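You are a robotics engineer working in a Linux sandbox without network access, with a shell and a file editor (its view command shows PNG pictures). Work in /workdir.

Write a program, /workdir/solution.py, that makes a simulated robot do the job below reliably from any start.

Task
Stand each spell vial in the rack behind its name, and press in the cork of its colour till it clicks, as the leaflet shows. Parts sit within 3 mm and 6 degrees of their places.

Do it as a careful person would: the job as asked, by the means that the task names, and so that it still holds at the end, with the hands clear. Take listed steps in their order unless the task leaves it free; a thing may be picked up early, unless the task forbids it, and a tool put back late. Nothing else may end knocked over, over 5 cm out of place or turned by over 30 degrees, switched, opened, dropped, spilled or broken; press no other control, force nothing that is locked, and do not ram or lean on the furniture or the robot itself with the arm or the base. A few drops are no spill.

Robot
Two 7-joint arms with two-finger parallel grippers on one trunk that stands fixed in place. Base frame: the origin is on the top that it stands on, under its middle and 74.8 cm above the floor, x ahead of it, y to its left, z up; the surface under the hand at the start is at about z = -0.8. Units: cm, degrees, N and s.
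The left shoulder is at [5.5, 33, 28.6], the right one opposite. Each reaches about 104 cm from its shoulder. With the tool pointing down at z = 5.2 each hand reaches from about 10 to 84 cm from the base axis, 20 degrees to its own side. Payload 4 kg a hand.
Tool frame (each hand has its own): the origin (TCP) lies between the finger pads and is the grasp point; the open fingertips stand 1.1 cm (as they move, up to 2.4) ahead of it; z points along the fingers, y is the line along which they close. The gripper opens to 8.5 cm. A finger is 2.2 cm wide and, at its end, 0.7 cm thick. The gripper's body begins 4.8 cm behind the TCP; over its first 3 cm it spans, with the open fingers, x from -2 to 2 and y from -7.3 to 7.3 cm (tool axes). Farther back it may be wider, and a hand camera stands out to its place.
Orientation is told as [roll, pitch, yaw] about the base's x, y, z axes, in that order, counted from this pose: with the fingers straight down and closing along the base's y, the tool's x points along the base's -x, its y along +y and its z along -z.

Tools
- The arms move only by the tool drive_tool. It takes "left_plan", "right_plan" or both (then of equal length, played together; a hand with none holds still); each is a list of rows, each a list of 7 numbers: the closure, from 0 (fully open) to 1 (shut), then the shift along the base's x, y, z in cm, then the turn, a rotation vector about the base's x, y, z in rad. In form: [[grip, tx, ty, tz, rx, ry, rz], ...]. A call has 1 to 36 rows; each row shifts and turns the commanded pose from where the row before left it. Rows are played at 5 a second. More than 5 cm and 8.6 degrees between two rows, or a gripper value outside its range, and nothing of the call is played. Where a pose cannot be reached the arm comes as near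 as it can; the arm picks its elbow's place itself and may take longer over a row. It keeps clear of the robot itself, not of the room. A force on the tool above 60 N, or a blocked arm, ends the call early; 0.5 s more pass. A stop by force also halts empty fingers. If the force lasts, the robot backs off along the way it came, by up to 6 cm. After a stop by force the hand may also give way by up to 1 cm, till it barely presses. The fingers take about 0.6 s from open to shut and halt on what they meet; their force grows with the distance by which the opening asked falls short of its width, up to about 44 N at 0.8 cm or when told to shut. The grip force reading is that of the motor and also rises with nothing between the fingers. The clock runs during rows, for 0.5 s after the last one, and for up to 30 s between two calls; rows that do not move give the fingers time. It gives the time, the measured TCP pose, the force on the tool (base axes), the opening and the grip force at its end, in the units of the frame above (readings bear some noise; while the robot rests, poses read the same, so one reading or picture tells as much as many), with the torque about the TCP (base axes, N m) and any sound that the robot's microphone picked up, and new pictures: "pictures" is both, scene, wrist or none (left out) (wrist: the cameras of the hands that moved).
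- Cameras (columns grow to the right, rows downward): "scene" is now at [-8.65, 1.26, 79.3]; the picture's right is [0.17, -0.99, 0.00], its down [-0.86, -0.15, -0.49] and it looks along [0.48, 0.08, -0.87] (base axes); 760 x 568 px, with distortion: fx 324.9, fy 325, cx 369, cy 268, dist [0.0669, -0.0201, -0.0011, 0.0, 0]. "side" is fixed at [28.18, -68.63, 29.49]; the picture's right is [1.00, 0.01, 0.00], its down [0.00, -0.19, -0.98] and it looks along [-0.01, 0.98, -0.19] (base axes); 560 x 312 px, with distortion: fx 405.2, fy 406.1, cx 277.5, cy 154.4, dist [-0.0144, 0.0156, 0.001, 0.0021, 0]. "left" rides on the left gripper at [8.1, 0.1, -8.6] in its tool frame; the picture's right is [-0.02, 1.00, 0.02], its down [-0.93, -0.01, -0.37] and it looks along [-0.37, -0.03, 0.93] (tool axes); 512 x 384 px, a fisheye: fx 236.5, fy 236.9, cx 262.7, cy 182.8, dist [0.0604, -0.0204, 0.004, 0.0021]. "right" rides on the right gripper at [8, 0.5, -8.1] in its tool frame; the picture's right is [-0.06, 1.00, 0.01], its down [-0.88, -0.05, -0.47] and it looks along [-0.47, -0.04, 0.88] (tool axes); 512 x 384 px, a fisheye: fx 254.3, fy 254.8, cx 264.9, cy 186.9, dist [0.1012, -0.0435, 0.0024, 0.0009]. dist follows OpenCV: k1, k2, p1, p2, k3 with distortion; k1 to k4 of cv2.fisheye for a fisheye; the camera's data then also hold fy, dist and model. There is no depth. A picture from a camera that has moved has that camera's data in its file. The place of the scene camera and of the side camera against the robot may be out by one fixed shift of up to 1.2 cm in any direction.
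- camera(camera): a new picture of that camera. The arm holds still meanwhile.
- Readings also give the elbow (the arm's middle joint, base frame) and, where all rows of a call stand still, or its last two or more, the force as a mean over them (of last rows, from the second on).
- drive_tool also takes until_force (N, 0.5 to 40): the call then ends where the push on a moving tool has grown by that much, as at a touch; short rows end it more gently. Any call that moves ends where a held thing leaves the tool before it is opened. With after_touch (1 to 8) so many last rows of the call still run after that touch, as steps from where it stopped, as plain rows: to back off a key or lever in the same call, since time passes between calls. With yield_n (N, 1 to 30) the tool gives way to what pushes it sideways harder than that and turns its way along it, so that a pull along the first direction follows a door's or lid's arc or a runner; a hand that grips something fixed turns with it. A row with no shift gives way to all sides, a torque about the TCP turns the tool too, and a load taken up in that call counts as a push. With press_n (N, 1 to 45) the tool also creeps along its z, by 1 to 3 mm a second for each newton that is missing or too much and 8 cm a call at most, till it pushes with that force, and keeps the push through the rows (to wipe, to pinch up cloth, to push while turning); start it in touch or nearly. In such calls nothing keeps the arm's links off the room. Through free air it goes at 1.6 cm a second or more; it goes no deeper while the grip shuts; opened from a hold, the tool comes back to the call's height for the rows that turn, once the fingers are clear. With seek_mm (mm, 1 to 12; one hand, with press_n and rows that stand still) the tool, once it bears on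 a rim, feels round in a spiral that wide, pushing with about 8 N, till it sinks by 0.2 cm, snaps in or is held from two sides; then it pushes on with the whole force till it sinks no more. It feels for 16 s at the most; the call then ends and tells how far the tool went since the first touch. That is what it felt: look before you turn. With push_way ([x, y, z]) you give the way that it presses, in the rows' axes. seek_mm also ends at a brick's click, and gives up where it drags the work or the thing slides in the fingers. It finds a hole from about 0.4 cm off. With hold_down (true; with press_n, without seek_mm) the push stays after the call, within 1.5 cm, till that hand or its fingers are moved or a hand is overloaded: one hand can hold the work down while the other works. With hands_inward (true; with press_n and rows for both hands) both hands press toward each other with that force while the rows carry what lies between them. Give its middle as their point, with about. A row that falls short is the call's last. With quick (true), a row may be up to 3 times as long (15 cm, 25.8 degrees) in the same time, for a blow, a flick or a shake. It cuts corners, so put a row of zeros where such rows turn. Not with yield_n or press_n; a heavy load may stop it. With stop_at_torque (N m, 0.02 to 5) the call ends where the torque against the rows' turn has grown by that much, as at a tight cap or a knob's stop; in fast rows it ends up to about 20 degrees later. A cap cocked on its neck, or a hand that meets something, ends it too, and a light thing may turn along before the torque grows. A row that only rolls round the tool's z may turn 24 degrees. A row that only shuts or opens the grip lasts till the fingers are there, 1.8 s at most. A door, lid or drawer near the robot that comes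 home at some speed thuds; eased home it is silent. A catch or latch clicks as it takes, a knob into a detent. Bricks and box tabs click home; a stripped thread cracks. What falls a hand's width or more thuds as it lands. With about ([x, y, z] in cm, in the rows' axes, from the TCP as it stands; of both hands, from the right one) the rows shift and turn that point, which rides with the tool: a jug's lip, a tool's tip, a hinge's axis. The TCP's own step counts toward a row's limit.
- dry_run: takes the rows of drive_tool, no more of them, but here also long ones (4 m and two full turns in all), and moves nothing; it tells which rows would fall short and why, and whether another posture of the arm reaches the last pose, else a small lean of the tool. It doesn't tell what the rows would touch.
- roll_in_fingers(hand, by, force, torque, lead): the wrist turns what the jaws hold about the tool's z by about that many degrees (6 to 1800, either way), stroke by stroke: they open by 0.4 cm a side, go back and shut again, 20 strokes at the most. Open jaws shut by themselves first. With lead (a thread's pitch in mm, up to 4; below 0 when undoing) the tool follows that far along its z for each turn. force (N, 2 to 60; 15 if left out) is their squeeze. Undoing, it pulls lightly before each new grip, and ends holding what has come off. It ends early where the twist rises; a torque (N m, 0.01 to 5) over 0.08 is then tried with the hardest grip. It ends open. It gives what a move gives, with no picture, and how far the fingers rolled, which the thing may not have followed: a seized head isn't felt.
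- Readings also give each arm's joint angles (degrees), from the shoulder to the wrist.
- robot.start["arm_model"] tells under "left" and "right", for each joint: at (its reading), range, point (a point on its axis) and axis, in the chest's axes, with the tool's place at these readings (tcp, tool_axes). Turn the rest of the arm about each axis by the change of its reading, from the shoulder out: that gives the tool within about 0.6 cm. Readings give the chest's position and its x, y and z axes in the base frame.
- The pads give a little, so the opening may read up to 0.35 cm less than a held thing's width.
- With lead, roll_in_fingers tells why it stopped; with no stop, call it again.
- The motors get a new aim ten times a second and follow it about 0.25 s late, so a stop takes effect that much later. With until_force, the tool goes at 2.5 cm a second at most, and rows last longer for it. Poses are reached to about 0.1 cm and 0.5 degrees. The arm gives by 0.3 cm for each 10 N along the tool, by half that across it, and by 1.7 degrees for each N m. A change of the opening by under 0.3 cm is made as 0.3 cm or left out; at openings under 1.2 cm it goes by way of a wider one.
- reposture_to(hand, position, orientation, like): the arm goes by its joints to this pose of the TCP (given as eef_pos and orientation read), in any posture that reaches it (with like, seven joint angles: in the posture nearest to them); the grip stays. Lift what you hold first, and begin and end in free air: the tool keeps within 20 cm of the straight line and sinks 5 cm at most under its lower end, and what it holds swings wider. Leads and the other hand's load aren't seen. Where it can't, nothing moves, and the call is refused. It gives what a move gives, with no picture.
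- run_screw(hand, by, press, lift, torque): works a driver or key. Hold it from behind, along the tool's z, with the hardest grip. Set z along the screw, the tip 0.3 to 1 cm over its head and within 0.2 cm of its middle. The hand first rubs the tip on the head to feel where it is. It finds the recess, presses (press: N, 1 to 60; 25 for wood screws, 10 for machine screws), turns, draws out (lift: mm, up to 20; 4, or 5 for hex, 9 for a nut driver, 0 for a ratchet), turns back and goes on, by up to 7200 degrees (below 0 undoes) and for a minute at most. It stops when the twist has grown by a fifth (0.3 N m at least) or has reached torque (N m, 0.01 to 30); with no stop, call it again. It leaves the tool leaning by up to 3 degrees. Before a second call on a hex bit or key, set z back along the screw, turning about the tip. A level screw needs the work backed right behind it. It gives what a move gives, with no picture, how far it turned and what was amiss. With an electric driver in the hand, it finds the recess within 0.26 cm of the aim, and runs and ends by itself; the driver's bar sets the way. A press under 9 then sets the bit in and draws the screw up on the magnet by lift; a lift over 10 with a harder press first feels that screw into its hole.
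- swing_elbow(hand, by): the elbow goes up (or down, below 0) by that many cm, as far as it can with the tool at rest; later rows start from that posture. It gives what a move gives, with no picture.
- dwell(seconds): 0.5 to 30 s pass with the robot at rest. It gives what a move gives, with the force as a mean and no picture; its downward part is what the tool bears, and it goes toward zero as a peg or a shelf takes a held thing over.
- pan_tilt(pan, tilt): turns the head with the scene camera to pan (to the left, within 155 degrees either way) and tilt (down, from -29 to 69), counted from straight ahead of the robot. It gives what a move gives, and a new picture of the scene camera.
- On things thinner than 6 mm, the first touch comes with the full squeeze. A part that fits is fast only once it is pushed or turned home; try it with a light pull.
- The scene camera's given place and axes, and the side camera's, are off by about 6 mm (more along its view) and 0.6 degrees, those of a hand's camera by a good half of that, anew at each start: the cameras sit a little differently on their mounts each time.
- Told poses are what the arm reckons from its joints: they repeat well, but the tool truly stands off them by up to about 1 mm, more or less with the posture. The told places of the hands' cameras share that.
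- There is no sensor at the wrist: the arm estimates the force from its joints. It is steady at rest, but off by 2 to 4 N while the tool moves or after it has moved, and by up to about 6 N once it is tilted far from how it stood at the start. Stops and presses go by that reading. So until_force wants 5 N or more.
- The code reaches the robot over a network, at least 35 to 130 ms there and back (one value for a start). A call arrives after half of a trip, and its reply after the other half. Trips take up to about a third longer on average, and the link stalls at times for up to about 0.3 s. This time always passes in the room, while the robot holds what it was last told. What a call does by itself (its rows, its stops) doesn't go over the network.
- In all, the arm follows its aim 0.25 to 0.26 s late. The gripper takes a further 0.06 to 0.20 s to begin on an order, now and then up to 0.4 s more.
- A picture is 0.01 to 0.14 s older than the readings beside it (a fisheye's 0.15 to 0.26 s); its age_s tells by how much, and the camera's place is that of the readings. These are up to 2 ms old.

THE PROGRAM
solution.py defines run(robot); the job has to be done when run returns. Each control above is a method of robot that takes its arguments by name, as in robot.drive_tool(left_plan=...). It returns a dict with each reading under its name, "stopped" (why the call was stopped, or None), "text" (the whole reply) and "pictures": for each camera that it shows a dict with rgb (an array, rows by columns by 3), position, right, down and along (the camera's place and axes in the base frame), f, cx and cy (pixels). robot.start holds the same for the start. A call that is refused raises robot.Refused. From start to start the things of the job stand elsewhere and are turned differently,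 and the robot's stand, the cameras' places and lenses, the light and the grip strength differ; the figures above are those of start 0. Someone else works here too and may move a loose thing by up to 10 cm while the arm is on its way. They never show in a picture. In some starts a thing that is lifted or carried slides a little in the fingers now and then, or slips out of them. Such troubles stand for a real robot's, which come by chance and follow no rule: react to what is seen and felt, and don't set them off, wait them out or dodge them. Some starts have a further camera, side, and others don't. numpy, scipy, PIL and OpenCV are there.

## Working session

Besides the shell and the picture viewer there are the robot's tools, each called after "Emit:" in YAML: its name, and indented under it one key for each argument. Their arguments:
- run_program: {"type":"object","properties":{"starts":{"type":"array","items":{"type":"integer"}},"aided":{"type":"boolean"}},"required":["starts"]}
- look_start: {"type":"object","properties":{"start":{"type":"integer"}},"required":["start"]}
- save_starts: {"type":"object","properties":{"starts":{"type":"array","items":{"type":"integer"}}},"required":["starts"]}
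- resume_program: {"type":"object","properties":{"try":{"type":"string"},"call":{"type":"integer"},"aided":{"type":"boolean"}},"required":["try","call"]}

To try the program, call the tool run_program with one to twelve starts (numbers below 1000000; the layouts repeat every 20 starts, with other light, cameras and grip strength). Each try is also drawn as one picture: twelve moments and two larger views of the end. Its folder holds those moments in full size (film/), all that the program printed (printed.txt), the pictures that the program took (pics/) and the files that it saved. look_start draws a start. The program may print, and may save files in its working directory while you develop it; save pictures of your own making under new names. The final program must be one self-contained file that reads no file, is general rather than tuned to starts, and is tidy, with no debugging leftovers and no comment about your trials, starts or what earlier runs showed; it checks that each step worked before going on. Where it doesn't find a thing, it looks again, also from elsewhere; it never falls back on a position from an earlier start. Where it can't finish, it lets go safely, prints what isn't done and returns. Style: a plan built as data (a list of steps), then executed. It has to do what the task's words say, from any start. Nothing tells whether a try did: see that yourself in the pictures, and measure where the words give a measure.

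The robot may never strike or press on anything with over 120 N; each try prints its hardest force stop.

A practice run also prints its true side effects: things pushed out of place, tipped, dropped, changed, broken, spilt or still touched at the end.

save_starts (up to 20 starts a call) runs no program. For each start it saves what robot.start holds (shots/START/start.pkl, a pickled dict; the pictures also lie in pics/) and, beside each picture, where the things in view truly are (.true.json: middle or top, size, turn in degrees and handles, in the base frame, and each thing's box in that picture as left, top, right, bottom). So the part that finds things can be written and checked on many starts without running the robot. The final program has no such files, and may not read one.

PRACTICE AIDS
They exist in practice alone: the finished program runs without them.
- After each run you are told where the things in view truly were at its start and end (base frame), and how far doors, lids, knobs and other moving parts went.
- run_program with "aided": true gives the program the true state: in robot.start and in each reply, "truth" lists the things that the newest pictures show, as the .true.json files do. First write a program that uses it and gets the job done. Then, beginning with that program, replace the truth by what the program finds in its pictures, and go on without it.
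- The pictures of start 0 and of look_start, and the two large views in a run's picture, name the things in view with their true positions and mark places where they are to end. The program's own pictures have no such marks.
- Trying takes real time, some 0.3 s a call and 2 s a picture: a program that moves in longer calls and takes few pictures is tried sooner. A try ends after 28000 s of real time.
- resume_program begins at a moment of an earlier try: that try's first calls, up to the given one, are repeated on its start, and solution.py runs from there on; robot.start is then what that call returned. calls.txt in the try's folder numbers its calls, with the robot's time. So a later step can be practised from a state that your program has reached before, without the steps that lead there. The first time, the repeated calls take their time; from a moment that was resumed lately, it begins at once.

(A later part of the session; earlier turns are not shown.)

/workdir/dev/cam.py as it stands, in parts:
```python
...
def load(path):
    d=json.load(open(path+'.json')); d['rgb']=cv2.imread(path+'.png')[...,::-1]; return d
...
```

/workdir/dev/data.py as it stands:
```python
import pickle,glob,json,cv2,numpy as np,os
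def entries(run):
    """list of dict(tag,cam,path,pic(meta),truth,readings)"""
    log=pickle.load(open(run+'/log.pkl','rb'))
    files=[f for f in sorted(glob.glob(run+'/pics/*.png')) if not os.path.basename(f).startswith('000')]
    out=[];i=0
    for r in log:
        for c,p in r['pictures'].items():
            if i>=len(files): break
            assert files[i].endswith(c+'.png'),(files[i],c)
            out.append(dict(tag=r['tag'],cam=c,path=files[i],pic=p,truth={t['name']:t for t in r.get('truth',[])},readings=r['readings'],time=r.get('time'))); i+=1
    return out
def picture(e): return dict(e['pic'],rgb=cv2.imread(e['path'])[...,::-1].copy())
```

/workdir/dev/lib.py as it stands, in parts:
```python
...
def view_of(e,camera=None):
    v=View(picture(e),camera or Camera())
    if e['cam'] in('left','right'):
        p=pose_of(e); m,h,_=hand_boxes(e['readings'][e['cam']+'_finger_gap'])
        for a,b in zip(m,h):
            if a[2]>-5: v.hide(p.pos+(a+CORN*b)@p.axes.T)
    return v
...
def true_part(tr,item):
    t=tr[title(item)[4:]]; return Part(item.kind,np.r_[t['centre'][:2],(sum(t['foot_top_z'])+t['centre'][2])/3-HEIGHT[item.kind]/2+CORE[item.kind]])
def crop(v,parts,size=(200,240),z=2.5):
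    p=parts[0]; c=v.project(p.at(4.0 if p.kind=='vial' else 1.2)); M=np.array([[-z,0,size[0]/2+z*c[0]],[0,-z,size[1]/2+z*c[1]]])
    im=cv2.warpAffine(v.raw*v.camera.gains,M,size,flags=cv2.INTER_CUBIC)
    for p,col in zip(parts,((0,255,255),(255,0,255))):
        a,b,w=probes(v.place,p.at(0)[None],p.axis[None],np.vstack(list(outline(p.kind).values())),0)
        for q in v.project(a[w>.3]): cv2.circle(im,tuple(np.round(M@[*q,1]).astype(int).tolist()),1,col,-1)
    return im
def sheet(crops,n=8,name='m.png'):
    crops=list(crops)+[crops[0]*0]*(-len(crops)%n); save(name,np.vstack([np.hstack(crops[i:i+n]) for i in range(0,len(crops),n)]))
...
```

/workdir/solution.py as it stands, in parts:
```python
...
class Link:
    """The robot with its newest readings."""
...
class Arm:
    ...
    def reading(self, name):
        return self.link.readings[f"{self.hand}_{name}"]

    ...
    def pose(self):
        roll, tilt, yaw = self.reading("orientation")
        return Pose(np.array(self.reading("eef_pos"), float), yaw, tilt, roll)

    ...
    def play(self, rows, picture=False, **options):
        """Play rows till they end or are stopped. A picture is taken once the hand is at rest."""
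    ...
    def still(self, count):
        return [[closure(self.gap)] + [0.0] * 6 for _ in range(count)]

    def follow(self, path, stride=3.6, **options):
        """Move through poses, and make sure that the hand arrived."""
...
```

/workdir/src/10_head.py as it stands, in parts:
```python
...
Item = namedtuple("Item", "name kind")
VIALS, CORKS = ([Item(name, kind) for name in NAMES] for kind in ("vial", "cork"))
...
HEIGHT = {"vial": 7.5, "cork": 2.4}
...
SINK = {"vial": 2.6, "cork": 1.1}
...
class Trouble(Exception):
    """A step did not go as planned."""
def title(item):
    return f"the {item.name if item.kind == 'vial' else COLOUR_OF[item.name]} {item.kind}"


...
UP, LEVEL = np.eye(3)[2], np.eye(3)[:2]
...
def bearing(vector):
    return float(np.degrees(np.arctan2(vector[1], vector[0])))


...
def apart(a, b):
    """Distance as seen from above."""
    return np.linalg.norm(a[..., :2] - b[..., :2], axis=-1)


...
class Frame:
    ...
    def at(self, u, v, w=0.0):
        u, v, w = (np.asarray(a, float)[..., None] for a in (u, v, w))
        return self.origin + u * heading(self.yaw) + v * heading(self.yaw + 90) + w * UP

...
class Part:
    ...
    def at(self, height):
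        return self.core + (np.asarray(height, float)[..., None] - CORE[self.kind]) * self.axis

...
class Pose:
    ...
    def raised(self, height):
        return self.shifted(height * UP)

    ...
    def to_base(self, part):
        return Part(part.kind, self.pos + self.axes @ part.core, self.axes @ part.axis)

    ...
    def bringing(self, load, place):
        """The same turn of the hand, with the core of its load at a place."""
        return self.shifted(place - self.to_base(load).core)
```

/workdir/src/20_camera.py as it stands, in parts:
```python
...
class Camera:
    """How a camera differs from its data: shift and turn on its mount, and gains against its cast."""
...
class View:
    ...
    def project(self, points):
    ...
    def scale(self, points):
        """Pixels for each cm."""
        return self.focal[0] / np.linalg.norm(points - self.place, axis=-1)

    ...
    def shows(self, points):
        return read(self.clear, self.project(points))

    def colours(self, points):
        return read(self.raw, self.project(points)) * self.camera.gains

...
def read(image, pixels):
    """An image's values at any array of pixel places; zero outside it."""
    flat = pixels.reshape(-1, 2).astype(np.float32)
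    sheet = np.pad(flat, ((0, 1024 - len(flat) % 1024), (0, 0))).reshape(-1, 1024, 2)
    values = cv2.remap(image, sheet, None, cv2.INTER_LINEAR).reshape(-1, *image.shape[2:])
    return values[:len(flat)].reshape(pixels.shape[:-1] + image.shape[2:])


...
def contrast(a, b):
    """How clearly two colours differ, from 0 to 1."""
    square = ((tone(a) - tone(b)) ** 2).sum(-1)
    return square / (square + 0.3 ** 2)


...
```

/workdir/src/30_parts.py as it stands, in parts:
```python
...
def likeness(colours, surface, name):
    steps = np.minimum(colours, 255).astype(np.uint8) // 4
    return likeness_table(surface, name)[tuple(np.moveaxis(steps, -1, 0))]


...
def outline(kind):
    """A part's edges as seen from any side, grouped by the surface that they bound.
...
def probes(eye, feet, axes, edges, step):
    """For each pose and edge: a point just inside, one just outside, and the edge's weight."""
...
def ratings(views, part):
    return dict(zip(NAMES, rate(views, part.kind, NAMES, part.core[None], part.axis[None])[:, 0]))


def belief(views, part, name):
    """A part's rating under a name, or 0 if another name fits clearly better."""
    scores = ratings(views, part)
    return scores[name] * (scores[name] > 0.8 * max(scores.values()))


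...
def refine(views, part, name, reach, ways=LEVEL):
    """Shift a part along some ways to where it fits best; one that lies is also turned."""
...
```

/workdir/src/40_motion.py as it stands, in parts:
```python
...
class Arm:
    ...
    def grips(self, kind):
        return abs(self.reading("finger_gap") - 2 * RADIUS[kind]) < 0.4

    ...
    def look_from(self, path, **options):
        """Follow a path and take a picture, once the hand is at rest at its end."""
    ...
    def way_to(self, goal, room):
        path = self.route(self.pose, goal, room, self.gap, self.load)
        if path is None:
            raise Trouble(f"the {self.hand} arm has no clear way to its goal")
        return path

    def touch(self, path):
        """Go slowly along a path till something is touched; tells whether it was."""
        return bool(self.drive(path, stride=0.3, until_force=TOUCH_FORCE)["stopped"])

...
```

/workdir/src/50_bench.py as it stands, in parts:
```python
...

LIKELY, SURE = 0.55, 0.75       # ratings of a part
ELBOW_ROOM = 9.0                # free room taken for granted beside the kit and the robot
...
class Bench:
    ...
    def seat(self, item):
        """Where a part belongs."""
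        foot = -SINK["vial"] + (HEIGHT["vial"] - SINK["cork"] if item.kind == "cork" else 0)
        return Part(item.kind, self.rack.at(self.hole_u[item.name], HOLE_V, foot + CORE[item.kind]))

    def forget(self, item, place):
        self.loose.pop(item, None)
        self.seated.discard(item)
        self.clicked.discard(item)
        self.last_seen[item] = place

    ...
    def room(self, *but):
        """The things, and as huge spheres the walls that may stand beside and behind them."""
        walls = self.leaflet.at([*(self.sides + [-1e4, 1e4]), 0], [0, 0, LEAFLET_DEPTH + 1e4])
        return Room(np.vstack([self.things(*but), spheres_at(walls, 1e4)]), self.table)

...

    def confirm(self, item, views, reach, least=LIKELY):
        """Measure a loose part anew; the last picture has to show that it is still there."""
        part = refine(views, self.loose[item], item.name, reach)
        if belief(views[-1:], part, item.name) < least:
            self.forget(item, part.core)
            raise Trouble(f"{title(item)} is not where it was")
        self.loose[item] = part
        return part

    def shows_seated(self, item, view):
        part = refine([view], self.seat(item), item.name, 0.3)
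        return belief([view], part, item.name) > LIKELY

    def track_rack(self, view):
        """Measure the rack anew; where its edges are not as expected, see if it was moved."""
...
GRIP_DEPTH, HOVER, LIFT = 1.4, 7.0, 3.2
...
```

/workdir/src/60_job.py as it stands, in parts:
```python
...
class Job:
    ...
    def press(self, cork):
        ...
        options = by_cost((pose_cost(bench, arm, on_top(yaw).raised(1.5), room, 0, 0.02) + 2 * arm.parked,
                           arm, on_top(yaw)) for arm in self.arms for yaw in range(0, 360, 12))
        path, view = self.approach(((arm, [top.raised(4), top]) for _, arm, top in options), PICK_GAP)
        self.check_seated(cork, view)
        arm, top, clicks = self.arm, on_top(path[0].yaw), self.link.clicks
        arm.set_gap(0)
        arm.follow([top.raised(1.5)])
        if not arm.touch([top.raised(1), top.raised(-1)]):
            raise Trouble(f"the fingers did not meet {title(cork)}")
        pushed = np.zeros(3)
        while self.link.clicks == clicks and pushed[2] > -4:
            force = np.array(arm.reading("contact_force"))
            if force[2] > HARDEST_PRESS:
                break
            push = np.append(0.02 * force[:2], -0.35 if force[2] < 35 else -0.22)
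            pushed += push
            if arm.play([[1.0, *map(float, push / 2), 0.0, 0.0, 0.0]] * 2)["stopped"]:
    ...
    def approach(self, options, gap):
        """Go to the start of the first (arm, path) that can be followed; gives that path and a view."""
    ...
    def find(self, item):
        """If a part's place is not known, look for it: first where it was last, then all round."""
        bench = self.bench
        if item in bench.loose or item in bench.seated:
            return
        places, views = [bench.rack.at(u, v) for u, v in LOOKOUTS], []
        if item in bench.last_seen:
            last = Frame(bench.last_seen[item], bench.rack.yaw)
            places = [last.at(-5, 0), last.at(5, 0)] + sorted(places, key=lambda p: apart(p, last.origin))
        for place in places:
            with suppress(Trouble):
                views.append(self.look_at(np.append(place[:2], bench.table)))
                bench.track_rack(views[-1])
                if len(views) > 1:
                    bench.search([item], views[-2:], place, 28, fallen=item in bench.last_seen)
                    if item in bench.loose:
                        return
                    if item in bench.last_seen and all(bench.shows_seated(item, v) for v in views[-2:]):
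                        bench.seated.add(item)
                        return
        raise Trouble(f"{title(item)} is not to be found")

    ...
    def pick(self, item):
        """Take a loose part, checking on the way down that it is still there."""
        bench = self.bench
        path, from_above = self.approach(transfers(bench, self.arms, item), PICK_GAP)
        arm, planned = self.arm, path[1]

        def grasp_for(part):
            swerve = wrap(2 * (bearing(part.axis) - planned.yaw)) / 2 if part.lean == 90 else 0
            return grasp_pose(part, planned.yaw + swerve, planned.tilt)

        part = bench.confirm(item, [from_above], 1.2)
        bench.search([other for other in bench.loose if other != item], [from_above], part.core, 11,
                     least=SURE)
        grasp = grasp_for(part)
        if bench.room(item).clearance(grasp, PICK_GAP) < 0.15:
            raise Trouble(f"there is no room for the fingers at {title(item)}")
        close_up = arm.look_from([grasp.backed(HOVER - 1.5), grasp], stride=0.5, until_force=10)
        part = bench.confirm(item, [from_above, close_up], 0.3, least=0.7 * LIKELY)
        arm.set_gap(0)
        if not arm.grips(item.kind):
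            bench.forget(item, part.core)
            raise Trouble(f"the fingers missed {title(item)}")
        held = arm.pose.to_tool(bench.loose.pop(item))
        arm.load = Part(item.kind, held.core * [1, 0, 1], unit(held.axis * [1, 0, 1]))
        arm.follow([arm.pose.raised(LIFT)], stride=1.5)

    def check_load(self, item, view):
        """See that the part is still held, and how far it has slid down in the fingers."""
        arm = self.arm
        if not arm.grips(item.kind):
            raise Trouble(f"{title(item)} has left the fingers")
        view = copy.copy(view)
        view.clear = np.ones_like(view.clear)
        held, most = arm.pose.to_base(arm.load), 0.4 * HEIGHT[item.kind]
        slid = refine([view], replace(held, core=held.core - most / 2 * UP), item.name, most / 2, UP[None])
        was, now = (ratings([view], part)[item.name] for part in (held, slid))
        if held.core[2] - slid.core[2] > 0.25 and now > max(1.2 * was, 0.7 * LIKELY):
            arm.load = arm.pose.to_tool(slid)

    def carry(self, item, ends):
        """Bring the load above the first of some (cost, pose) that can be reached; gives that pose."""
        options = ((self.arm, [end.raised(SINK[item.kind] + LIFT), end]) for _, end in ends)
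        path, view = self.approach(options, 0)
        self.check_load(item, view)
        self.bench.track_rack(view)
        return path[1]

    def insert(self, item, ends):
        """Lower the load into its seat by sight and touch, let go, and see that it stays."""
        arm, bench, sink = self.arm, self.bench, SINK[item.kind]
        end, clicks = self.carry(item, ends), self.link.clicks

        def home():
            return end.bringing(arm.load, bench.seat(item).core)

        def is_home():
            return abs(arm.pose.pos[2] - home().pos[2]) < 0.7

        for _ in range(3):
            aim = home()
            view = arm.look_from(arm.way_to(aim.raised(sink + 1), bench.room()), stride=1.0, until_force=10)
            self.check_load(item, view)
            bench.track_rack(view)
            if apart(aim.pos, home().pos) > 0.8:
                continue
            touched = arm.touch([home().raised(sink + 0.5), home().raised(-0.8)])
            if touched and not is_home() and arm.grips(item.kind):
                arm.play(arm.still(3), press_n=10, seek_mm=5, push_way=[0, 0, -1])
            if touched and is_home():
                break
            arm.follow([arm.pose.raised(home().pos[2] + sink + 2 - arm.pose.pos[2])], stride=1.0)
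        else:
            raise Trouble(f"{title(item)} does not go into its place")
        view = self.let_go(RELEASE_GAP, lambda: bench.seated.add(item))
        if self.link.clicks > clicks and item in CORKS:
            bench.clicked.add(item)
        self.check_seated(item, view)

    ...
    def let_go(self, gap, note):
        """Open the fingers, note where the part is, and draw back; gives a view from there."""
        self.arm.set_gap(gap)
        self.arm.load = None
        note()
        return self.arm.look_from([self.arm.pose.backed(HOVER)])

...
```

```bash
cd /workdir && python3 - <<'EOF'
p='/workdir/src/60_job.py'; s=open(p).read()
old=s[s.index("    def check_load("):s.index("        view = self.let_go(RELEASE_GAP")]
new='''    def check_load(self, item, view):
        """See that the part is still held; gives how far it seems to have slid down in the fingers."""
        arm = self.arm
        if not arm.grips(item.kind):
            raise Trouble(f"{title(item)} has left the fingers")
        view = copy.copy(view)
        view.clear = np.ones_like(view.clear)
        held, most = arm.pose.to_base(arm.load), 0.4 * HEIGHT[item.kind]
        slid = refine([view], replace(held, core=held.core - most / 2 * UP), item.name, most / 2, UP[None])
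        was, now = (ratings([view], part)[item.name] for part in (held, slid))
        slide = held.core[2] - slid.core[2]
        return slide if 0.25 < slide < most and now > max(1.2 * was, LIKELY) else 0.0

    def carry(self, item, ends):
        """Bring the load above the first of some (cost, pose) that can be reached.

        Gives that pose, and how far the load has slid.
        """
        options = ((self.arm, [end.raised(SINK[item.kind] + LIFT), end]) for _, end in ends)
        path, view = self.approach(options, 0)
        slide = self.check_load(item, view)
        self.bench.track_rack(view)
        return path[1], slide

    def insert(self, item, ends):
        """Lower the load into its seat by sight and touch, let go, and see that it stays."""
        arm, bench, sink = self.arm, self.bench, SINK[item.kind]
        (end, slide), clicks = self.carry(item, ends), self.link.clicks

        def home():
            return end.bringing(arm.load, bench.seat(item).core)

        def height():
            return arm.pose.pos[2] - home().pos[2]

        for _ in range(3):
            aim = home().raised(sink + slide + 1)
            view = arm.look_from(arm.way_to(aim, bench.room()), stride=1.0, until_force=10)
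            slide = self.check_load(item, view)
            bench.track_rack(view)
            if apart(aim.pos, home().pos) > 0.8:
                continue
            touched = arm.touch([home().raised(height() - 0.4), home().raised(-0.8)])
            if touched and height() > sink - 0.55 and arm.grips(item.kind):
                arm.play(arm.still(3), press_n=10, seek_mm=5, push_way=[0, 0, -1])
            if touched and height() < max(sink - 0.55, slide + 0.4):
                break
            arm.follow([arm.pose.raised(sink + slide + 2 - height())], stride=1.0)
        else:
            raise Trouble(f"{title(item)} does not go into its place")
'''
s=s.replace(old,new)
s=s.replace('''        arm, planned = self.arm, path[1]
''','''        arm, planned = self.arm, path[1]
        bench.tried_grasps.append(planned)
''')
s=s.replace('''            raise Trouble(f"the fingers did not meet {title(cork)}")''','''            bench.forget(cork, top.pos)
            raise Trouble(f"the fingers did not meet {title(cork)}")''')
s=s.replace("all(bench.shows_seated(item, v) for v in views[-2:])","all(bench.shows_seated(item, v, SURE) for v in views[-2:])")
open(p,'w').write(s)
p='/workdir/src/50_bench.py'; s=open(p).read()
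s=s.replace('''    def shows_seated(self, item, view):
        part = refine([view], self.seat(item), item.name, 0.3)
        return belief([view], part, item.name) > LIKELY''','''    def shows_seated(self, item, view, least=LIKELY):
        part = refine([view], self.seat(item), item.name, 0.3)
        return belief([view], part, item.name) > least''')
s=s.replace("LIKELY, SURE = 0.55, 0.75       # ratings of a part","FAINT, LIKELY, SURE = 0.42, 0.55, 0.75     # ratings of a part")
s=s.replace("def confirm(self, item, views, reach, least=LIKELY):","def confirm(self, item, views, reach):").replace("item.name) < least:","item.name) < FAINT:")
open(p,'w').write(s)
p='/workdir/src/60_job.py'; s=open(p).read()
s=s.replace("0.3, least=0.7 * LIKELY)","0.3)"); open(p,'w').write(s)
EOF
cat > dev/harness.py <<'EOF'


# ================= practice harness (not part of the final program)
import pickle as _pk, sys as _sys, time as _time
_LOG, _TR, _OUT, _J = [], {}, [], []
_FAULTS = dict(globals().get("_FAULTS", {}))


def _say(*a):
    t = _J[0].link.readings.get("time") if _J else 0
    _OUT.append(f"{t:6.1f} " + " ".join(map(str, a)))


def _stack():
    f, out, item = _sys._getframe(2), [], None
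    while f:
        if isinstance(f.f_locals.get("self"), Job):
            out.append(f.f_code.co_name)
            item = item or f.f_locals.get("item") or f.f_locals.get("cork")
        f = f.f_back
    return ".".join(out[::-1]), (tuple(item) if item else None)


def _true(item):
    t = _TR.get(title(item)[4:])
    return t and (np.array(t["centre"], float), t["tilt"], t["yaw"])


def _err(item, part):
    t = _true(item)
    return "" if not t else f"err {(part.at(HEIGHT[item.kind] / 2) - t[0]).round(2)} tilt {t[1]}"


_call = Link.call


def _logged(self, control, **a):
    try:
        r = _call(self, control, **a)
    except Trouble as e:
        _say("REFUSED", e)
        raise
    tag = _stack()
    ex = [l for l in r["text"].split("\n") if not l.startswith(("left_", "right_", "chest", "head", "time", "left joints", "right joints"))]
    ex = [e for e in ex if e != "every row is in reach" and "changed by as much as was asked" not in e]
    if ex:
        _say("   ", control, tag[0], [e[:260] for e in ex])
    if r["pictures"]:
        for t in r.get("truth") or []:
            o = _TR.get(t["name"])
            held = _J[0].arm.load is not None or tag[0].endswith("let_go")
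            if o and np.linalg.norm(np.subtract(o["centre"], t["centre"])) > .35 and not (held and tag[1] and title(Item(*tag[1]))[4:] == t["name"]):
                _say("MOVED", t["name"], o["centre"], "->", t["centre"], "tilt", t["tilt"], "yaw", t["yaw"], tag[0])
            _TR[t["name"]] = t
        _LOG.append(dict(r, pictures={c: {k: v for k, v in p.items() if k != "rgb"} for c, p in r["pictures"].items()}, tag=tag,
                         readings={k: v for k, v in self.readings.items() if k.startswith(("left", "right"))},
                         cameras={a.hand: (a.camera.mount, a.camera.gains) for a in _J[0].arms}))
    return r


Link.call = _logged


def _wrap(cls, name, after):
    inner = getattr(cls, name)

    def f(self, *a, **k):
        t0 = _time.process_time()
        r = inner(self, *a, **k)
        after(self, r, _time.process_time() - t0, *a, **k)
        return r
    setattr(cls, name, f)


def _after_learn(b, r, dt, views):
    t = _TR.get("vial rack")
    _say("learn", b.rack, "true", t and (t["centre"], t["yaw"], t["foot_top_z"]), "sides", b.sides.round(), len(views), "views", "%.1fs" % dt)
    _say("   ", *[(f"{100 * ratings(views, b.loose[i])[i.name]:.0f}" + (f"/{apart(_true(i)[0], b.loose[i].core):.1f}" if _true(i) else "")) if i in b.loose else "MISS" for i in VIALS + CORKS])


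def _after_search(b, r, dt, items, views, middle, reach, **k):
    if reach == 28:
        for i in items:
            p = b.loose.get(i)
            _say("search", i.name, i.kind, "%.1fs" % dt, p and (p.core.round(1), p.lean, round(bearing(p.axis)), round(ratings(views, p)[i.name], 2), _err(i, p)))


def _after_pick(j, r, dt, item):
    a = j.arm
    _say("picked", item.name, item.kind, a.hand, a.pose.pos.round(1), round(a.pose.yaw), round(a.pose.tilt), "gap", a.reading("finger_gap"), "q", np.round(a.reading("joint angles")))
    fault = _FAULTS.pop(tuple(item), None)
    if fault:
        fault(j, item)


_wrap(Bench, "learn", _after_learn)
_wrap(Bench, "search", _after_search)
_wrap(Bench, "confirm", lambda b, p, dt, i, views, *a, **k: _say("   confirm", len(_LOG), i.name, i.kind, "%.2f" % belief(views[-1:], p, i.name), _err(i, p)))
_wrap(Job, "pick", _after_pick)
_wrap(Job, "check_load", lambda j, s, dt, i, v: _say("   load", len(_LOG), "slide %.2f" % s, _err(i, j.arm.pose.to_base(j.arm.load)), "gap", j.arm.reading("finger_gap")))
_wrap(Job, "check_seated", lambda j, s, dt, i, v: _say("   seated", len(_LOG), "%.2f" % belief([v], refine([v], j.bench.seat(i), i.name, .3), i.name), _err(i, j.bench.seat(i))))
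_wrap(Arm, "touch", lambda a, r, dt, path: _say("   touch", r, "above end %.2f" % (a.pose.pos[2] - path[-1].pos[2]), a.reading("contact_force")))
_wrap(Arm, "fold", lambda a, r, dt, az, bends: _say("   fold", a.hand, bends, np.round(a.reading("joint angles"))))
_wrap(Job, "__init__", lambda j, *a: _J.append(j))
_run, _print = run, print


def print(*a):
    _say("PRINT", *a)
    _print(*[str(x)[:110] for x in a])


def run(robot):
    for t in robot.start.get("truth") or []:
        _TR[t["name"]] = t
    try:
        _run(robot)
    finally:
        _pk.dump(_LOG, open("log.pkl", "wb"))
        open("trace.txt", "w").write("\n".join(_OUT) + "\n")
EOF
cat src/[1-6]*.py dev/harness.py > solution.py; python3 -c "import solution"; python3 -m pyflakes solution.py 2>&1 | head; rm -rf __pycache__; tail -c 200 src/10_head.py | od -c | tail -3
```

```text
python3.13: No module named pyflakes
0000260   f   .   t   o   _   b   a   s   e   (   l   o   a   d   )   .
0000300   c   o   r   e   )  \n  \n  \n
0000310
```

Emit:
run_program:
  starts: [0,4]
  aided: true

```text
start 0: the program ran to its end; ended at 927 s after 396 calls; force stops 0; side effects: none; picture: runs/009_start0/film.png
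truly, at the start (base frame, cm): salt vial middle [28.2, 35.5, 2.9], turned -138.0 degrees; ash vial middle [46.6, -9.9, 2.9], turned -94.0 degrees; sage vial middle [20.3, 30.4, 2.9], turned 67.0 degrees; rose vial middle [17.6, 1.4, 2.9], turned 91.0 degrees; lavender vial middle [48.6, 35.0, 2.9], turned -146.0 degrees; marigold vial middle [38.4, -16.5, 2.9], turned 162.0 degrees; black cork middle [18.8, 13.3, 0.4], turned -99.0 degrees; white cork middle [39.6, 28.3, 0.4], turned -112.0 degrees; green cork middle [26.7, -8.1, 0.4], turned -114.0 degrees; red cork middle [27.9, 4.6, 0.4], turned -86.0 degrees; purple cork middle [46.1, 13.9, 0.4], turned -90.0 degrees; yellow cork middle [44.5, 4.4, 0.4], turned 30.0 degrees; vial rack middle [36.7, 9.5, 1.0], turned -97.0 degrees; leaflet middle [63.5, 3.8, 12.4], turned -97.0 degrees
truly, at the end (base frame, cm): salt vial middle [39.8, 21.7, 3.9], turned 169.0 degrees; ash vial middle [39.2, 16.8, 3.9], turned -157.0 degrees; sage vial middle [38.6, 11.8, 3.9], turned -133.0 degrees; rose vial middle [38.0, 6.8, 3.9], turned 24.0 degrees; lavender vial middle [37.4, 1.8, 3.9], turned -56.0 degrees; marigold vial middle [36.8, -3.1, 3.9], turned -130.0 degrees; black cork middle [39.8, 21.7, 7.8], turned -156.0 degrees; white cork middle [39.2, 16.8, 7.8], turned -143.0 degrees; green cork middle [38.6, 11.8, 7.8], turned -55.0 degrees; red cork middle [38.0, 6.8, 7.8], turned -30.0 degrees; purple cork middle [37.4, 1.8, 7.8], turned -58.0 degrees; yellow cork middle [36.8, -3.1, 7.8], turned -96.0 degrees
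fit: the yellow cork is not to be found
fit: the yellow cork is not where it was
fit: the yellow cork is not where it was
fit: the yellow cork is not where it was
inspect: the yellow cork does not show in its place
fit: no arm has a clear way there
fit: no arm has a clear way there
fit: no arm has a clear way there
fit: no arm has a clear way there
fit: no arm has a clear way there
fit: no arm has a clear way there
Not done: the yellow cork is not in its place; the yellow cork has not clicked

start 4: the program ran to its end; ended at 646 s after 281 calls; force stops 0; side effects: none; picture: runs/009_start4/film.png
truly, at the start (base frame, cm): salt vial middle [6.4, 22.3, 3.1], turned -53.0 degrees; ash vial middle [27.9, -22.8, 3.1], turned -79.0 degrees; sage vial middle [14.0, 31.5, 3.1], turned 15.0 degrees; rose vial middle [18.7, -16.3, 3.1], turned -116.0 degrees; lavender vial middle [28.0, 26.7, 3.1], turned -134.0 degrees; marigold vial middle [37.9, -15.8, 3.1], turned -104.0 degrees; black cork middle [15.9, 7.8, 0.5], turned -93.0 degrees; white cork middle [20.4, 25.9, 0.5], turned -162.0 degrees; green cork middle [11.4, -4.3, 0.5], turned -58.0 degrees; red cork middle [13.5, 16.9, 0.5], turned -115.0 degrees; purple cork middle [36.7, 4.2, 0.5], turned -54.0 degrees; yellow cork middle [35.8, -4.0, 0.5], turned -51.0 degrees; leaflet middle [53.1, 4.9, 12.6], turned -90.0 degrees; vial rack middle [26.9, 6.2, 1.1], turned -92.0 degrees
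truly, at the end (base frame, cm): salt vial middle [29.0, 18.7, 4.1], turned -101.0 degrees; ash vial middle [28.8, 13.7, 4.1], turned -19.0 degrees; sage vial middle [28.6, 8.7, 4.1], turned 9.0 degrees; rose vial middle [28.4, 3.7, 4.1], turned -56.0 degrees; lavender vial middle [28.2, -1.3, 4.1], turned 158.0 degrees; marigold vial middle [28.0, -6.3, 4.1], turned -159.0 degrees; black cork middle [29.0, 18.7, 7.9], turned -143.0 degrees; white cork middle [28.8, 13.7, 7.9], turned -139.0 degrees; green cork middle [28.6, 8.7, 7.9], turned -108.0 degrees; red cork middle [28.4, 3.7, 7.9], turned -176.0 degrees; purple cork middle [28.2, -1.3, 7.9], turned -114.0 degrees; yellow cork middle [28.0, -6.3, 7.9], turned -115.0 degrees
fit: no arm has a clear way there
fit: the green cork is not where it was
All vials stand corked in the rack.
```

```bash
cd /workdir && cut -c1-230 runs/009_start0/trace.txt | sed 's/np.float64//g' | awk 'NR<32 || /marigold cork|PRINT|MOVED|dry_run|REFUSED/ || NR>150' | head -120
```

```text
   2.2    fold right (0.0, 85.0, 108.0) [ 39.  -0.  -1.  85.   0. 108. 130.]
   6.2    fold right (0.0, 12.0, 110.0) [ 37.   1.  -2.  11.  -0. 111. 130.]
  20.2    fold left (0.0, 85.0, 108.0) [ 24.   0. -16.  85.   0. 108. 130.]
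  24.2    fold left (0.0, 12.0, 110.0) [ 26.   1. -17.  10.   3. 111. 130.]
  31.7    fold right (15.0, 85.0, 80.0) [ 56.  15.   0.  85.   0.  80. 130.]
  54.4    fold right (0.0, 85.0, 108.0) [ 44.  -0.   4.  85.   0. 108. 130.]
  58.4    fold right (0.0, 12.0, 110.0) [ 43.   0.   2.  12.   0. 110. 130.]
  62.4    fold left (15.0, 85.0, 80.0) [ 35.  15.  -3.  85.   1.  80. 129.]
  80.8 learn Frame(origin=array([36.74570903,  9.50168245,  2.79480594]), yaw=(-96.95333799803973)) true ([36.7, 9.5, 1.0], -97.0, [-0.8, 2.8]) sides [-38.  55.] 10 views 8.2s
  80.8     78/0.1 96/0.2 67/0.0 80/0.1 92/0.2 95/0.2 56/0.3 91/0.2 79/0.2 84/0.2 92/0.2 MISS
  96.1 search marigold cork 0.2s None
 101.5 search marigold cork 0.2s None
 112.8 search marigold cork 0.2s None
 124.1 search marigold cork 0.2s None
 127.2 search marigold cork 0.2s None
 132.1 search marigold cork 0.2s None
 136.0 search marigold cork 0.2s None
 140.9 search marigold cork 0.2s None
 146.2    fold left (0.0, 85.0, 108.0) [ 36.  -0.  -4.  85.   0. 108. 130.]
 150.2    fold left (0.0, 12.0, 110.0) [ 35.   1.  -6.  11.   1. 111. 130.]
 154.2    fold right (15.0, 85.0, 80.0) [ 50.  15.  -5.  85.   1.  80. 129.]
 159.2    confirm 21 salt vial 0.98 err [0.03 0.   0.04] tilt 0
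 163.8    confirm 22 salt vial 1.12 err [0.05 0.   0.04] tilt 0
 166.4 picked salt vial right [27.9 35.4  9.1] 40 -15 gap 2.48 q [ 73.  59.  -7.  53.  18.  57. 135.]
 169.7    load 23 slide 0.00 err [-0.01  0.04  0.03] tilt 1 gap 2.48
 172.2    load 24 slide 0.00 err [0.01 0.02 0.04] tilt 1 gap 2.48
 176.1    touch True above end 0.82 [-0.8, -1.9, -1.1]
 178.8    seated 25 1.07 err [0.03 0.1  0.04] tilt 0
 183.6    confirm 26 ash vial 0.94 err [ 0.04 -0.02  0.04] tilt 0
 188.1    confirm 27 ash vial 1.03 err [ 0.03 -0.03  0.04] tilt 0
 190.7 picked ash vial right [ 46.7 -10.    9. ] -8 0 gap 2.48 q [ 26.  36.  -4. 100.   4.  44. 139.]
 560.9 search marigold cork 0.2s None
 566.4 search marigold cork 0.2s None
 577.8 search marigold cork 0.2s None
 589.1 search marigold cork 0.2s None
 592.3 search marigold cork 0.2s None
 597.3 search marigold cork 0.2s None
 601.2 search marigold cork 0.2s None
 606.2 search marigold cork 0.2s None
 606.2 PRINT fit: the yellow cork is not to be found
 621.6 search marigold cork 0.2s None
 632.5 search marigold cork 0.2s None
 643.8 search marigold cork 0.2s None
 655.1 search marigold cork 0.2s (array([42.6,  4.4,  0.9]), 0, 0, (0.56), 'err [-1.93  0.01 -0.01] tilt 0')
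 659.9 PRINT fit: the yellow cork is not where it was
 665.5 search marigold cork 1.3s (array([ 18.6, -21.7,   0.5]), 90, -12, (0.65), 'err [-26.44 -26.02   0.09] tilt 0')
 684.6 PRINT fit: the yellow cork is not where it was
 704.9 search marigold cork 1.1s None
 716.0 search marigold cork 1.1s None
 719.9 search marigold cork 1.1s None
 724.9 search marigold cork 1.1s None
 730.1 search marigold cork 1.1s (array([44.6,  4.5,  0.5]), 90, -178, (0.59), 'err [0.63 0.14 0.09] tilt 0')
 735.4    confirm 105 marigold cork 0.81 err [ 0.35 -0.02  0.09] tilt 0
 739.9 MOVED yellow cork [44.5, 4.4, 0.4] -> [46.6, -3.0, 0.5] tilt 90 yaw 17.0 fit.f.pick
 739.9 PRINT fit: the yellow cork is not where it was
 746.7 search marigold cork 1.1s (array([46.4, -2.4,  0.5]), 90, 109, (0.75), 'err [-0.01  0.08 -0.01] tilt 90')
 764.7    fold right (15.0, 85.0, 80.0) [ 55.  15.   2.  86.  -0.  80. 131.]
 770.2    confirm 109 marigold cork 0.92 err [ 0.07 -0.05 -0.01] tilt 90
 774.6    confirm 110 marigold cork 0.90 err [ 0.06 -0.01 -0.01] tilt 90
 777.2 picked marigold cork right [46.5 -2.5  5.1] -74 0 gap 2.57 q [ 47.  44.  17.  93. -16.  45.  83.]
 782.2    load 111 slide 0.00 err [ 0.02 -0.04  0.28] tilt 90 gap 2.51
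 786.2    touch True above end 1.03 [-1.1, 0.4, 1.8]
 788.9    confirm 112 marigold cork 0.79 err [ 0.07 -0.03  0.09] tilt 90
 798.6    confirm 113 marigold cork 0.90 err [0.02 0.04 0.09] tilt 90
 802.8    confirm 114 marigold cork 0.95 err [-0.05  0.04  0.09] tilt 90
 805.9 picked marigold cork right [22.9 10.8  5.3] 3 -35 gap 2.59 q [103.  45.  18. 111.  46.  32.  53.]
 822.2    load 115 slide 0.00 err [0.06 0.03 0.09] tilt 3 gap 2.59
 826.1    touch True above end 0.92 [-0.6, -2.9, -2.7]
 828.9    confirm 116 marigold cork 0.44 err [ 0.69 -0.04 -0.01] tilt 0
 839.5    confirm 117 marigold cork 0.49 err [ 0.48 -0.17 -0.01] tilt 0
 843.9    confirm 118 marigold cork 0.92 err [ 0.06  0.01 -0.01] tilt 0
 846.5 picked marigold cork right [24.4 10.7  5.6] -32 0 gap 2.59 q [ 31.  61. -66.  98.  62.  65.  31.]
 849.8    load 119 slide 0.00 err [-0.01  0.03  0.08] tilt 0 gap 2.59
 852.4    load 120 slide 0.00 err [ 0.02  0.01 -0.02] tilt 0 gap 2.59
 855.2    touch True above end 1.03 [0.9, -0.5, 1.6]
 858.0    seated 121 1.02 err [-0.02 -0.01 -0.11] tilt 0
 861.0    seated 122 0.87 err [ 0.01 -0.04 -0.11] tilt 0
 865.2    touch True above end 1.11 [-0.3, 0.4, 0.6]
 868.1     drive_tool press ['heard: snap']
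 877.6 PRINT inspect: the yellow cork does not show in its place
 888.7 search marigold cork 1.1s None
 891.9 search marigold cork 1.1s None
 895.7 search marigold cork 1.1s None
 900.1 search marigold cork 1.1s None
 904.1 search marigold cork 1.1s (array([41.9,  0.8,  0.5]), 90, -177, (0.36), 'err [ 5.66  3.96 -7.31] tilt 0')
 904.1 PRINT fit: no arm has a clear way there
 906.3 PRINT fit: no arm has a clear way there
 907.4 PRINT fit: no arm has a clear way there
 908.4 PRINT fit: no arm has a clear way there
 909.4 PRINT fit: no arm has a clear way there
 910.5 PRINT fit: no arm has a clear way there
 923.2    fold right (0.0, 85.0, 108.0) [ 32.   0.  -8.  85.   0. 108. 130.]
 927.2    fold right (0.0, 12.0, 110.0) [ 31.  -0.  -8.  13.  -1. 109. 130.]
 927.2 PRINT Not done: the yellow cork is not in its place; the yellow cork has not clicked
```

View /workdir/runs/009_start0/film.png

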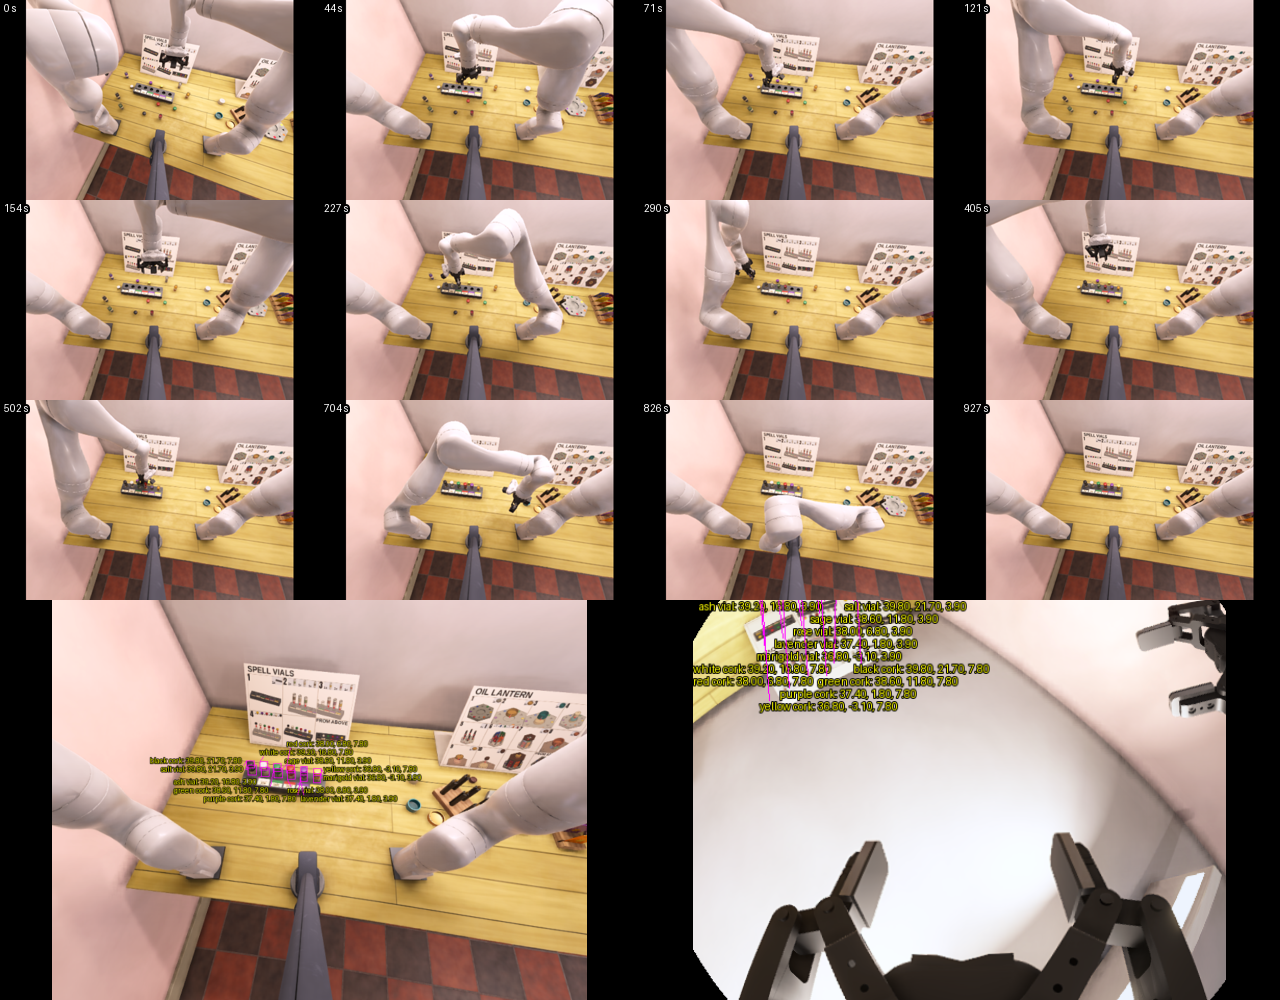

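```bash
cd /workdir/dev && python3 - <<'EOF'
s=open('data.py').read()
s=s.replace("time=r.get('time'))","time=r.get('time'),cameras=r.get('cameras'),n=i+1)"); open('data.py','w').write(s)
s=open('lib.py').read()
s+='''
def load_run(run):
    E=entries(run)
    if E[-1]['cameras']: cams={h:Camera(*c) for h,c in E[-1]['cameras'].items()}
    else: cams={h:Camera(*c) for h,c in pickle.load(open('/workdir/dev/cal2.pkl','rb'))[run][0].items()}
    cams['scene']=Camera()
    return E,cams
def breakdown(v,p,name,step=.25):
    o=[]
    for surface,edges in outline(p.kind).items():
        inner,outer,w=probes(v.place,p.at(0)[None],p.axis[None],edges,max(step,1.3/v.scale(p.core)))
        ins=v.colours(inner); out=v.colours(outer); sh=w*v.shows(inner)+1e-9
        c=contrast(ins,out); l=likeness(ins,surface,name); m=lambda x:np.round((sh[...,None]*x).sum((0,1))/sh.sum()).astype(int)
        if sh.sum()>.5: o.append('%s w%.0f c%.2f l%.2f %s/%s'%(surface,sh.sum(),(sh*c).sum()/sh.sum(),(sh*l).sum()/sh.sum(),m(ins),m(out)))
    return ' | '.join(o)
'''
open('lib.py','w').write(s)
EOF
cat > d4.py <<'EOF'
from lib import *
E,cams=load_run('../runs/009_start0'); it=Item('marigold','cork'); crops=[]
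print(cams)
for e in E[1:20]+E[103:]:
    if 'yellow cork' not in e['truth']: continue
    v=view_of(e,cams[e['cam']]); T=true_part(e['truth'],it)
    if v.shows(T.core)<1: continue
    p=refine([v],T,it.name,.3); print(e['n'],e['cam'],'%.2f'%ratings([v],p)[it.name],breakdown(v,p,it.name),'odd %.2f'%read(v.oddness,v.project(T.core)), read(v.raw,v.project(T.at(2.4))).round()); crops.append(crop(v,[T]))
sheet(crops[:32])
EOF
python3 d4.py
```

```text
{'right': Camera(mount=array([ 0.20915858, -0.39959909, -1.02042359, -1.05231471,  0.1891024 ,
       -0.11031344]), gains=array([0.9699335, 1.0052966, 1.0264091], dtype=float32)), 'left': Camera(mount=array([ 0.07816096, -0.0425342 , -0.14452472, -0.51685345,  0.09723003,
        0.1881912 ]), gains=array([0.94411886, 0.98972833, 1.0747684 ], dtype=float32)), 'scene': Camera(mount=array([0., 0., 0., 0., 0., 0.]), gains=array([1., 1., 1.], dtype=float32))}
2 right 0.33 colour w20 c0.35 l0.82 [209 206 123]/[199 191 125] odd 0.37 [251. 254. 191.]
3 right 0.31 colour w16 c0.49 l0.69 [179 174 106]/[176 166 103] odd 0.40 [228. 234. 194.]
4 right 0.41 colour w20 c0.43 l0.72 [233 240 175]/[203 193 122] odd 0.39 [238. 244. 202.]
5 right 0.50 colour w18 c0.58 l0.67 [225 235 171]/[190 178 110] odd 0.48 [231. 237. 220.]
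6 right 0.51 colour w20 c0.48 l0.78 [167 160  93]/[183 178 126] odd 0.40 [222. 226. 166.]
7 left 0.46 colour w20 c0.48 l0.85 [170 161  88]/[179 168 103] odd 0.41 [229. 229. 155.]
8 left 0.49 colour w19 c0.48 l0.89 [182 173  91]/[184 172 104] odd 0.40 [240. 239. 163.]
9 left 0.44 colour w19 c0.47 l0.77 [184 177  92]/[169 157  96] odd 0.42 [229. 230. 159.]
10 left 0.80 colour w18 c0.73 l0.90 [233 238 156]/[149 133  66] odd 0.54 [245. 250. 206.]
11 left 0.55 colour w20 c0.54 l0.83 [161 149  73]/[182 174 118] odd 0.47 [225. 224. 135.]
12 left 0.35 colour w17 c0.43 l0.81 [184 176 102]/[177 168 110] odd 0.87 [228. 227. 134.]
16 left 0.49 colour w20 c0.45 l0.90 [189 177  80]/[174 160  89] odd 0.47 [235. 233. 142.]
17 left 0.51 colour w19 c0.48 l0.86 [224 229 147]/[186 172 102] odd 0.44 [232. 233. 160.]
18 left 0.43 colour w20 c0.44 l0.82 [173 164  86]/[170 159  98] odd 0.36 [225. 226. 150.]
19 left 0.35 colour w20 c0.35 l0.92 [206 196 111]/[204 197 129] odd 0.70 [240. 238. 139.]
20 left 0.51 colour w20 c0.52 l0.86 [163 149  65]/[168 157  92] odd 0.63 [224. 222. 124.]
104 left 0.48 colour w20 c0.46 l0.85 [185 174  79]/[171 157  90] odd 0.48 [226. 224. 131.]
105 left 0.98 colour w18 c0.80 l0.93 [221 208  67]/[144 121  59] odd 0.78 [240. 228. 115.]
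107 left 0.61 colour w20 c0.61 l0.79 [169 146  58]/[182 167  98] odd 0.30 [220. 213. 137.]
108 left 0.50 colour w20 c0.46 l0.83 [201 183  90]/[192 174  95] odd 0.33 [231. 222. 153.]
109 right 0.82 colour w19 c0.75 l0.82 [170 143  52]/[181 165  96] odd 0.18 [232. 221. 116.]
110 right 0.89 colour w20 c0.84 l0.79 [118  93  25]/[143 129  73] odd 0.29 [164. 134.  51.]
111 right 0.57 colour w20 c0.90 l0.45 [81 64 14]/[115 107  73] odd 0.51 [119.  96.  33.]
112 right 0.69 colour w19 c0.60 l0.84 [177 158  65]/[180 167 102] odd 0.26 [224. 224. 145.]
113 right 0.75 colour w20 c0.61 l0.92 [186 171  73]/[187 171  95] odd 0.79 [236. 236. 150.]
114 right 0.73 colour w18 c0.81 l0.79 [107  86  23]/[120 108  58] | plug w2 c0.67 l0.03 [89 68 13]/[112  94  41] odd 0.63 [216. 212. 127.]
115 right 0.78 colour w18 c0.73 l0.74 [181 174  82]/[165 157 111] odd 0.51 [206. 209. 175.]
116 right 0.44 colour w19 c0.45 l0.77 [219 224 150]/[198 184 101] odd 0.56 [226. 231. 188.]
117 right 0.49 colour w19 c0.42 l0.84 [199 193  90]/[174 157  83] odd 0.26 [213. 208. 129.]
118 right 0.91 colour w20 c0.83 l0.81 [123  99  25]/[125 112  61] odd 0.18 [142. 113.  37.]
119 right 0.90 colour w20 c0.92 l0.71 [123  99  26]/[165 161 121] odd 0.78 [132. 106.  43.]
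120 right 0.89 colour w19 c0.89 l0.74 [127 101  27]/[146 138 105] odd 0.73 [133. 106.  41.]
121 right 1.02 colour w19 c0.82 l0.94 [202 188  65]/[184 177 133] odd 0.24 [227. 218. 119.]
122 right 0.88 colour w19 c0.71 l0.93 [204 191  76]/[183 176 134] odd 0.41 [239. 235. 133.]
123 right 0.49 colour w20 c0.46 l0.71 [201 193 115]/[202 196 140] odd 0.26 [233. 239. 200.]
124 right 0.47 colour w20 c0.41 l0.76 [215 210 124]/[198 190 139] odd 0.37 [242. 249. 202.]
125 right 0.48 colour w20 c0.42 l0.76 [193 189 107]/[177 170 125] odd 0.36 [218. 224. 176.]
126 right 0.46 colour w20 c0.43 l0.68 [200 193 117]/[202 196 138] odd 0.27 [230. 236. 202.]
127 right 0.43 colour w20 c0.40 l0.72 [193 190 113]/[182 174 124] odd 0.36 [217. 223. 181.]
128 right 0.57 colour w20 c0.48 l0.80 [198 191 104]/[187 181 129] odd 0.43 [226. 230. 174.]
129 right 0.66 colour w19 c0.58 l0.78 [198 192 103]/[164 155 111] odd 0.81 [225. 229. 176.]
130 right 0.80 colour w20 c0.66 l0.91 [198 188  77]/[162 151 108] odd 0.28 [224. 221. 127.]
132 right 0.73 colour w20 c0.59 l0.94 [204 192  84]/[199 188 129] odd 0.12 [240. 238. 153.]
134 right 0.49 colour w20 c0.44 l0.70 [215 207 124]/[214 209 149] odd 0.26 [248. 254. 213.]
135 right 0.50 colour w20 c0.43 l0.75 [204 199 116]/[189 181 133] odd 0.37 [231. 237. 193.]
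```

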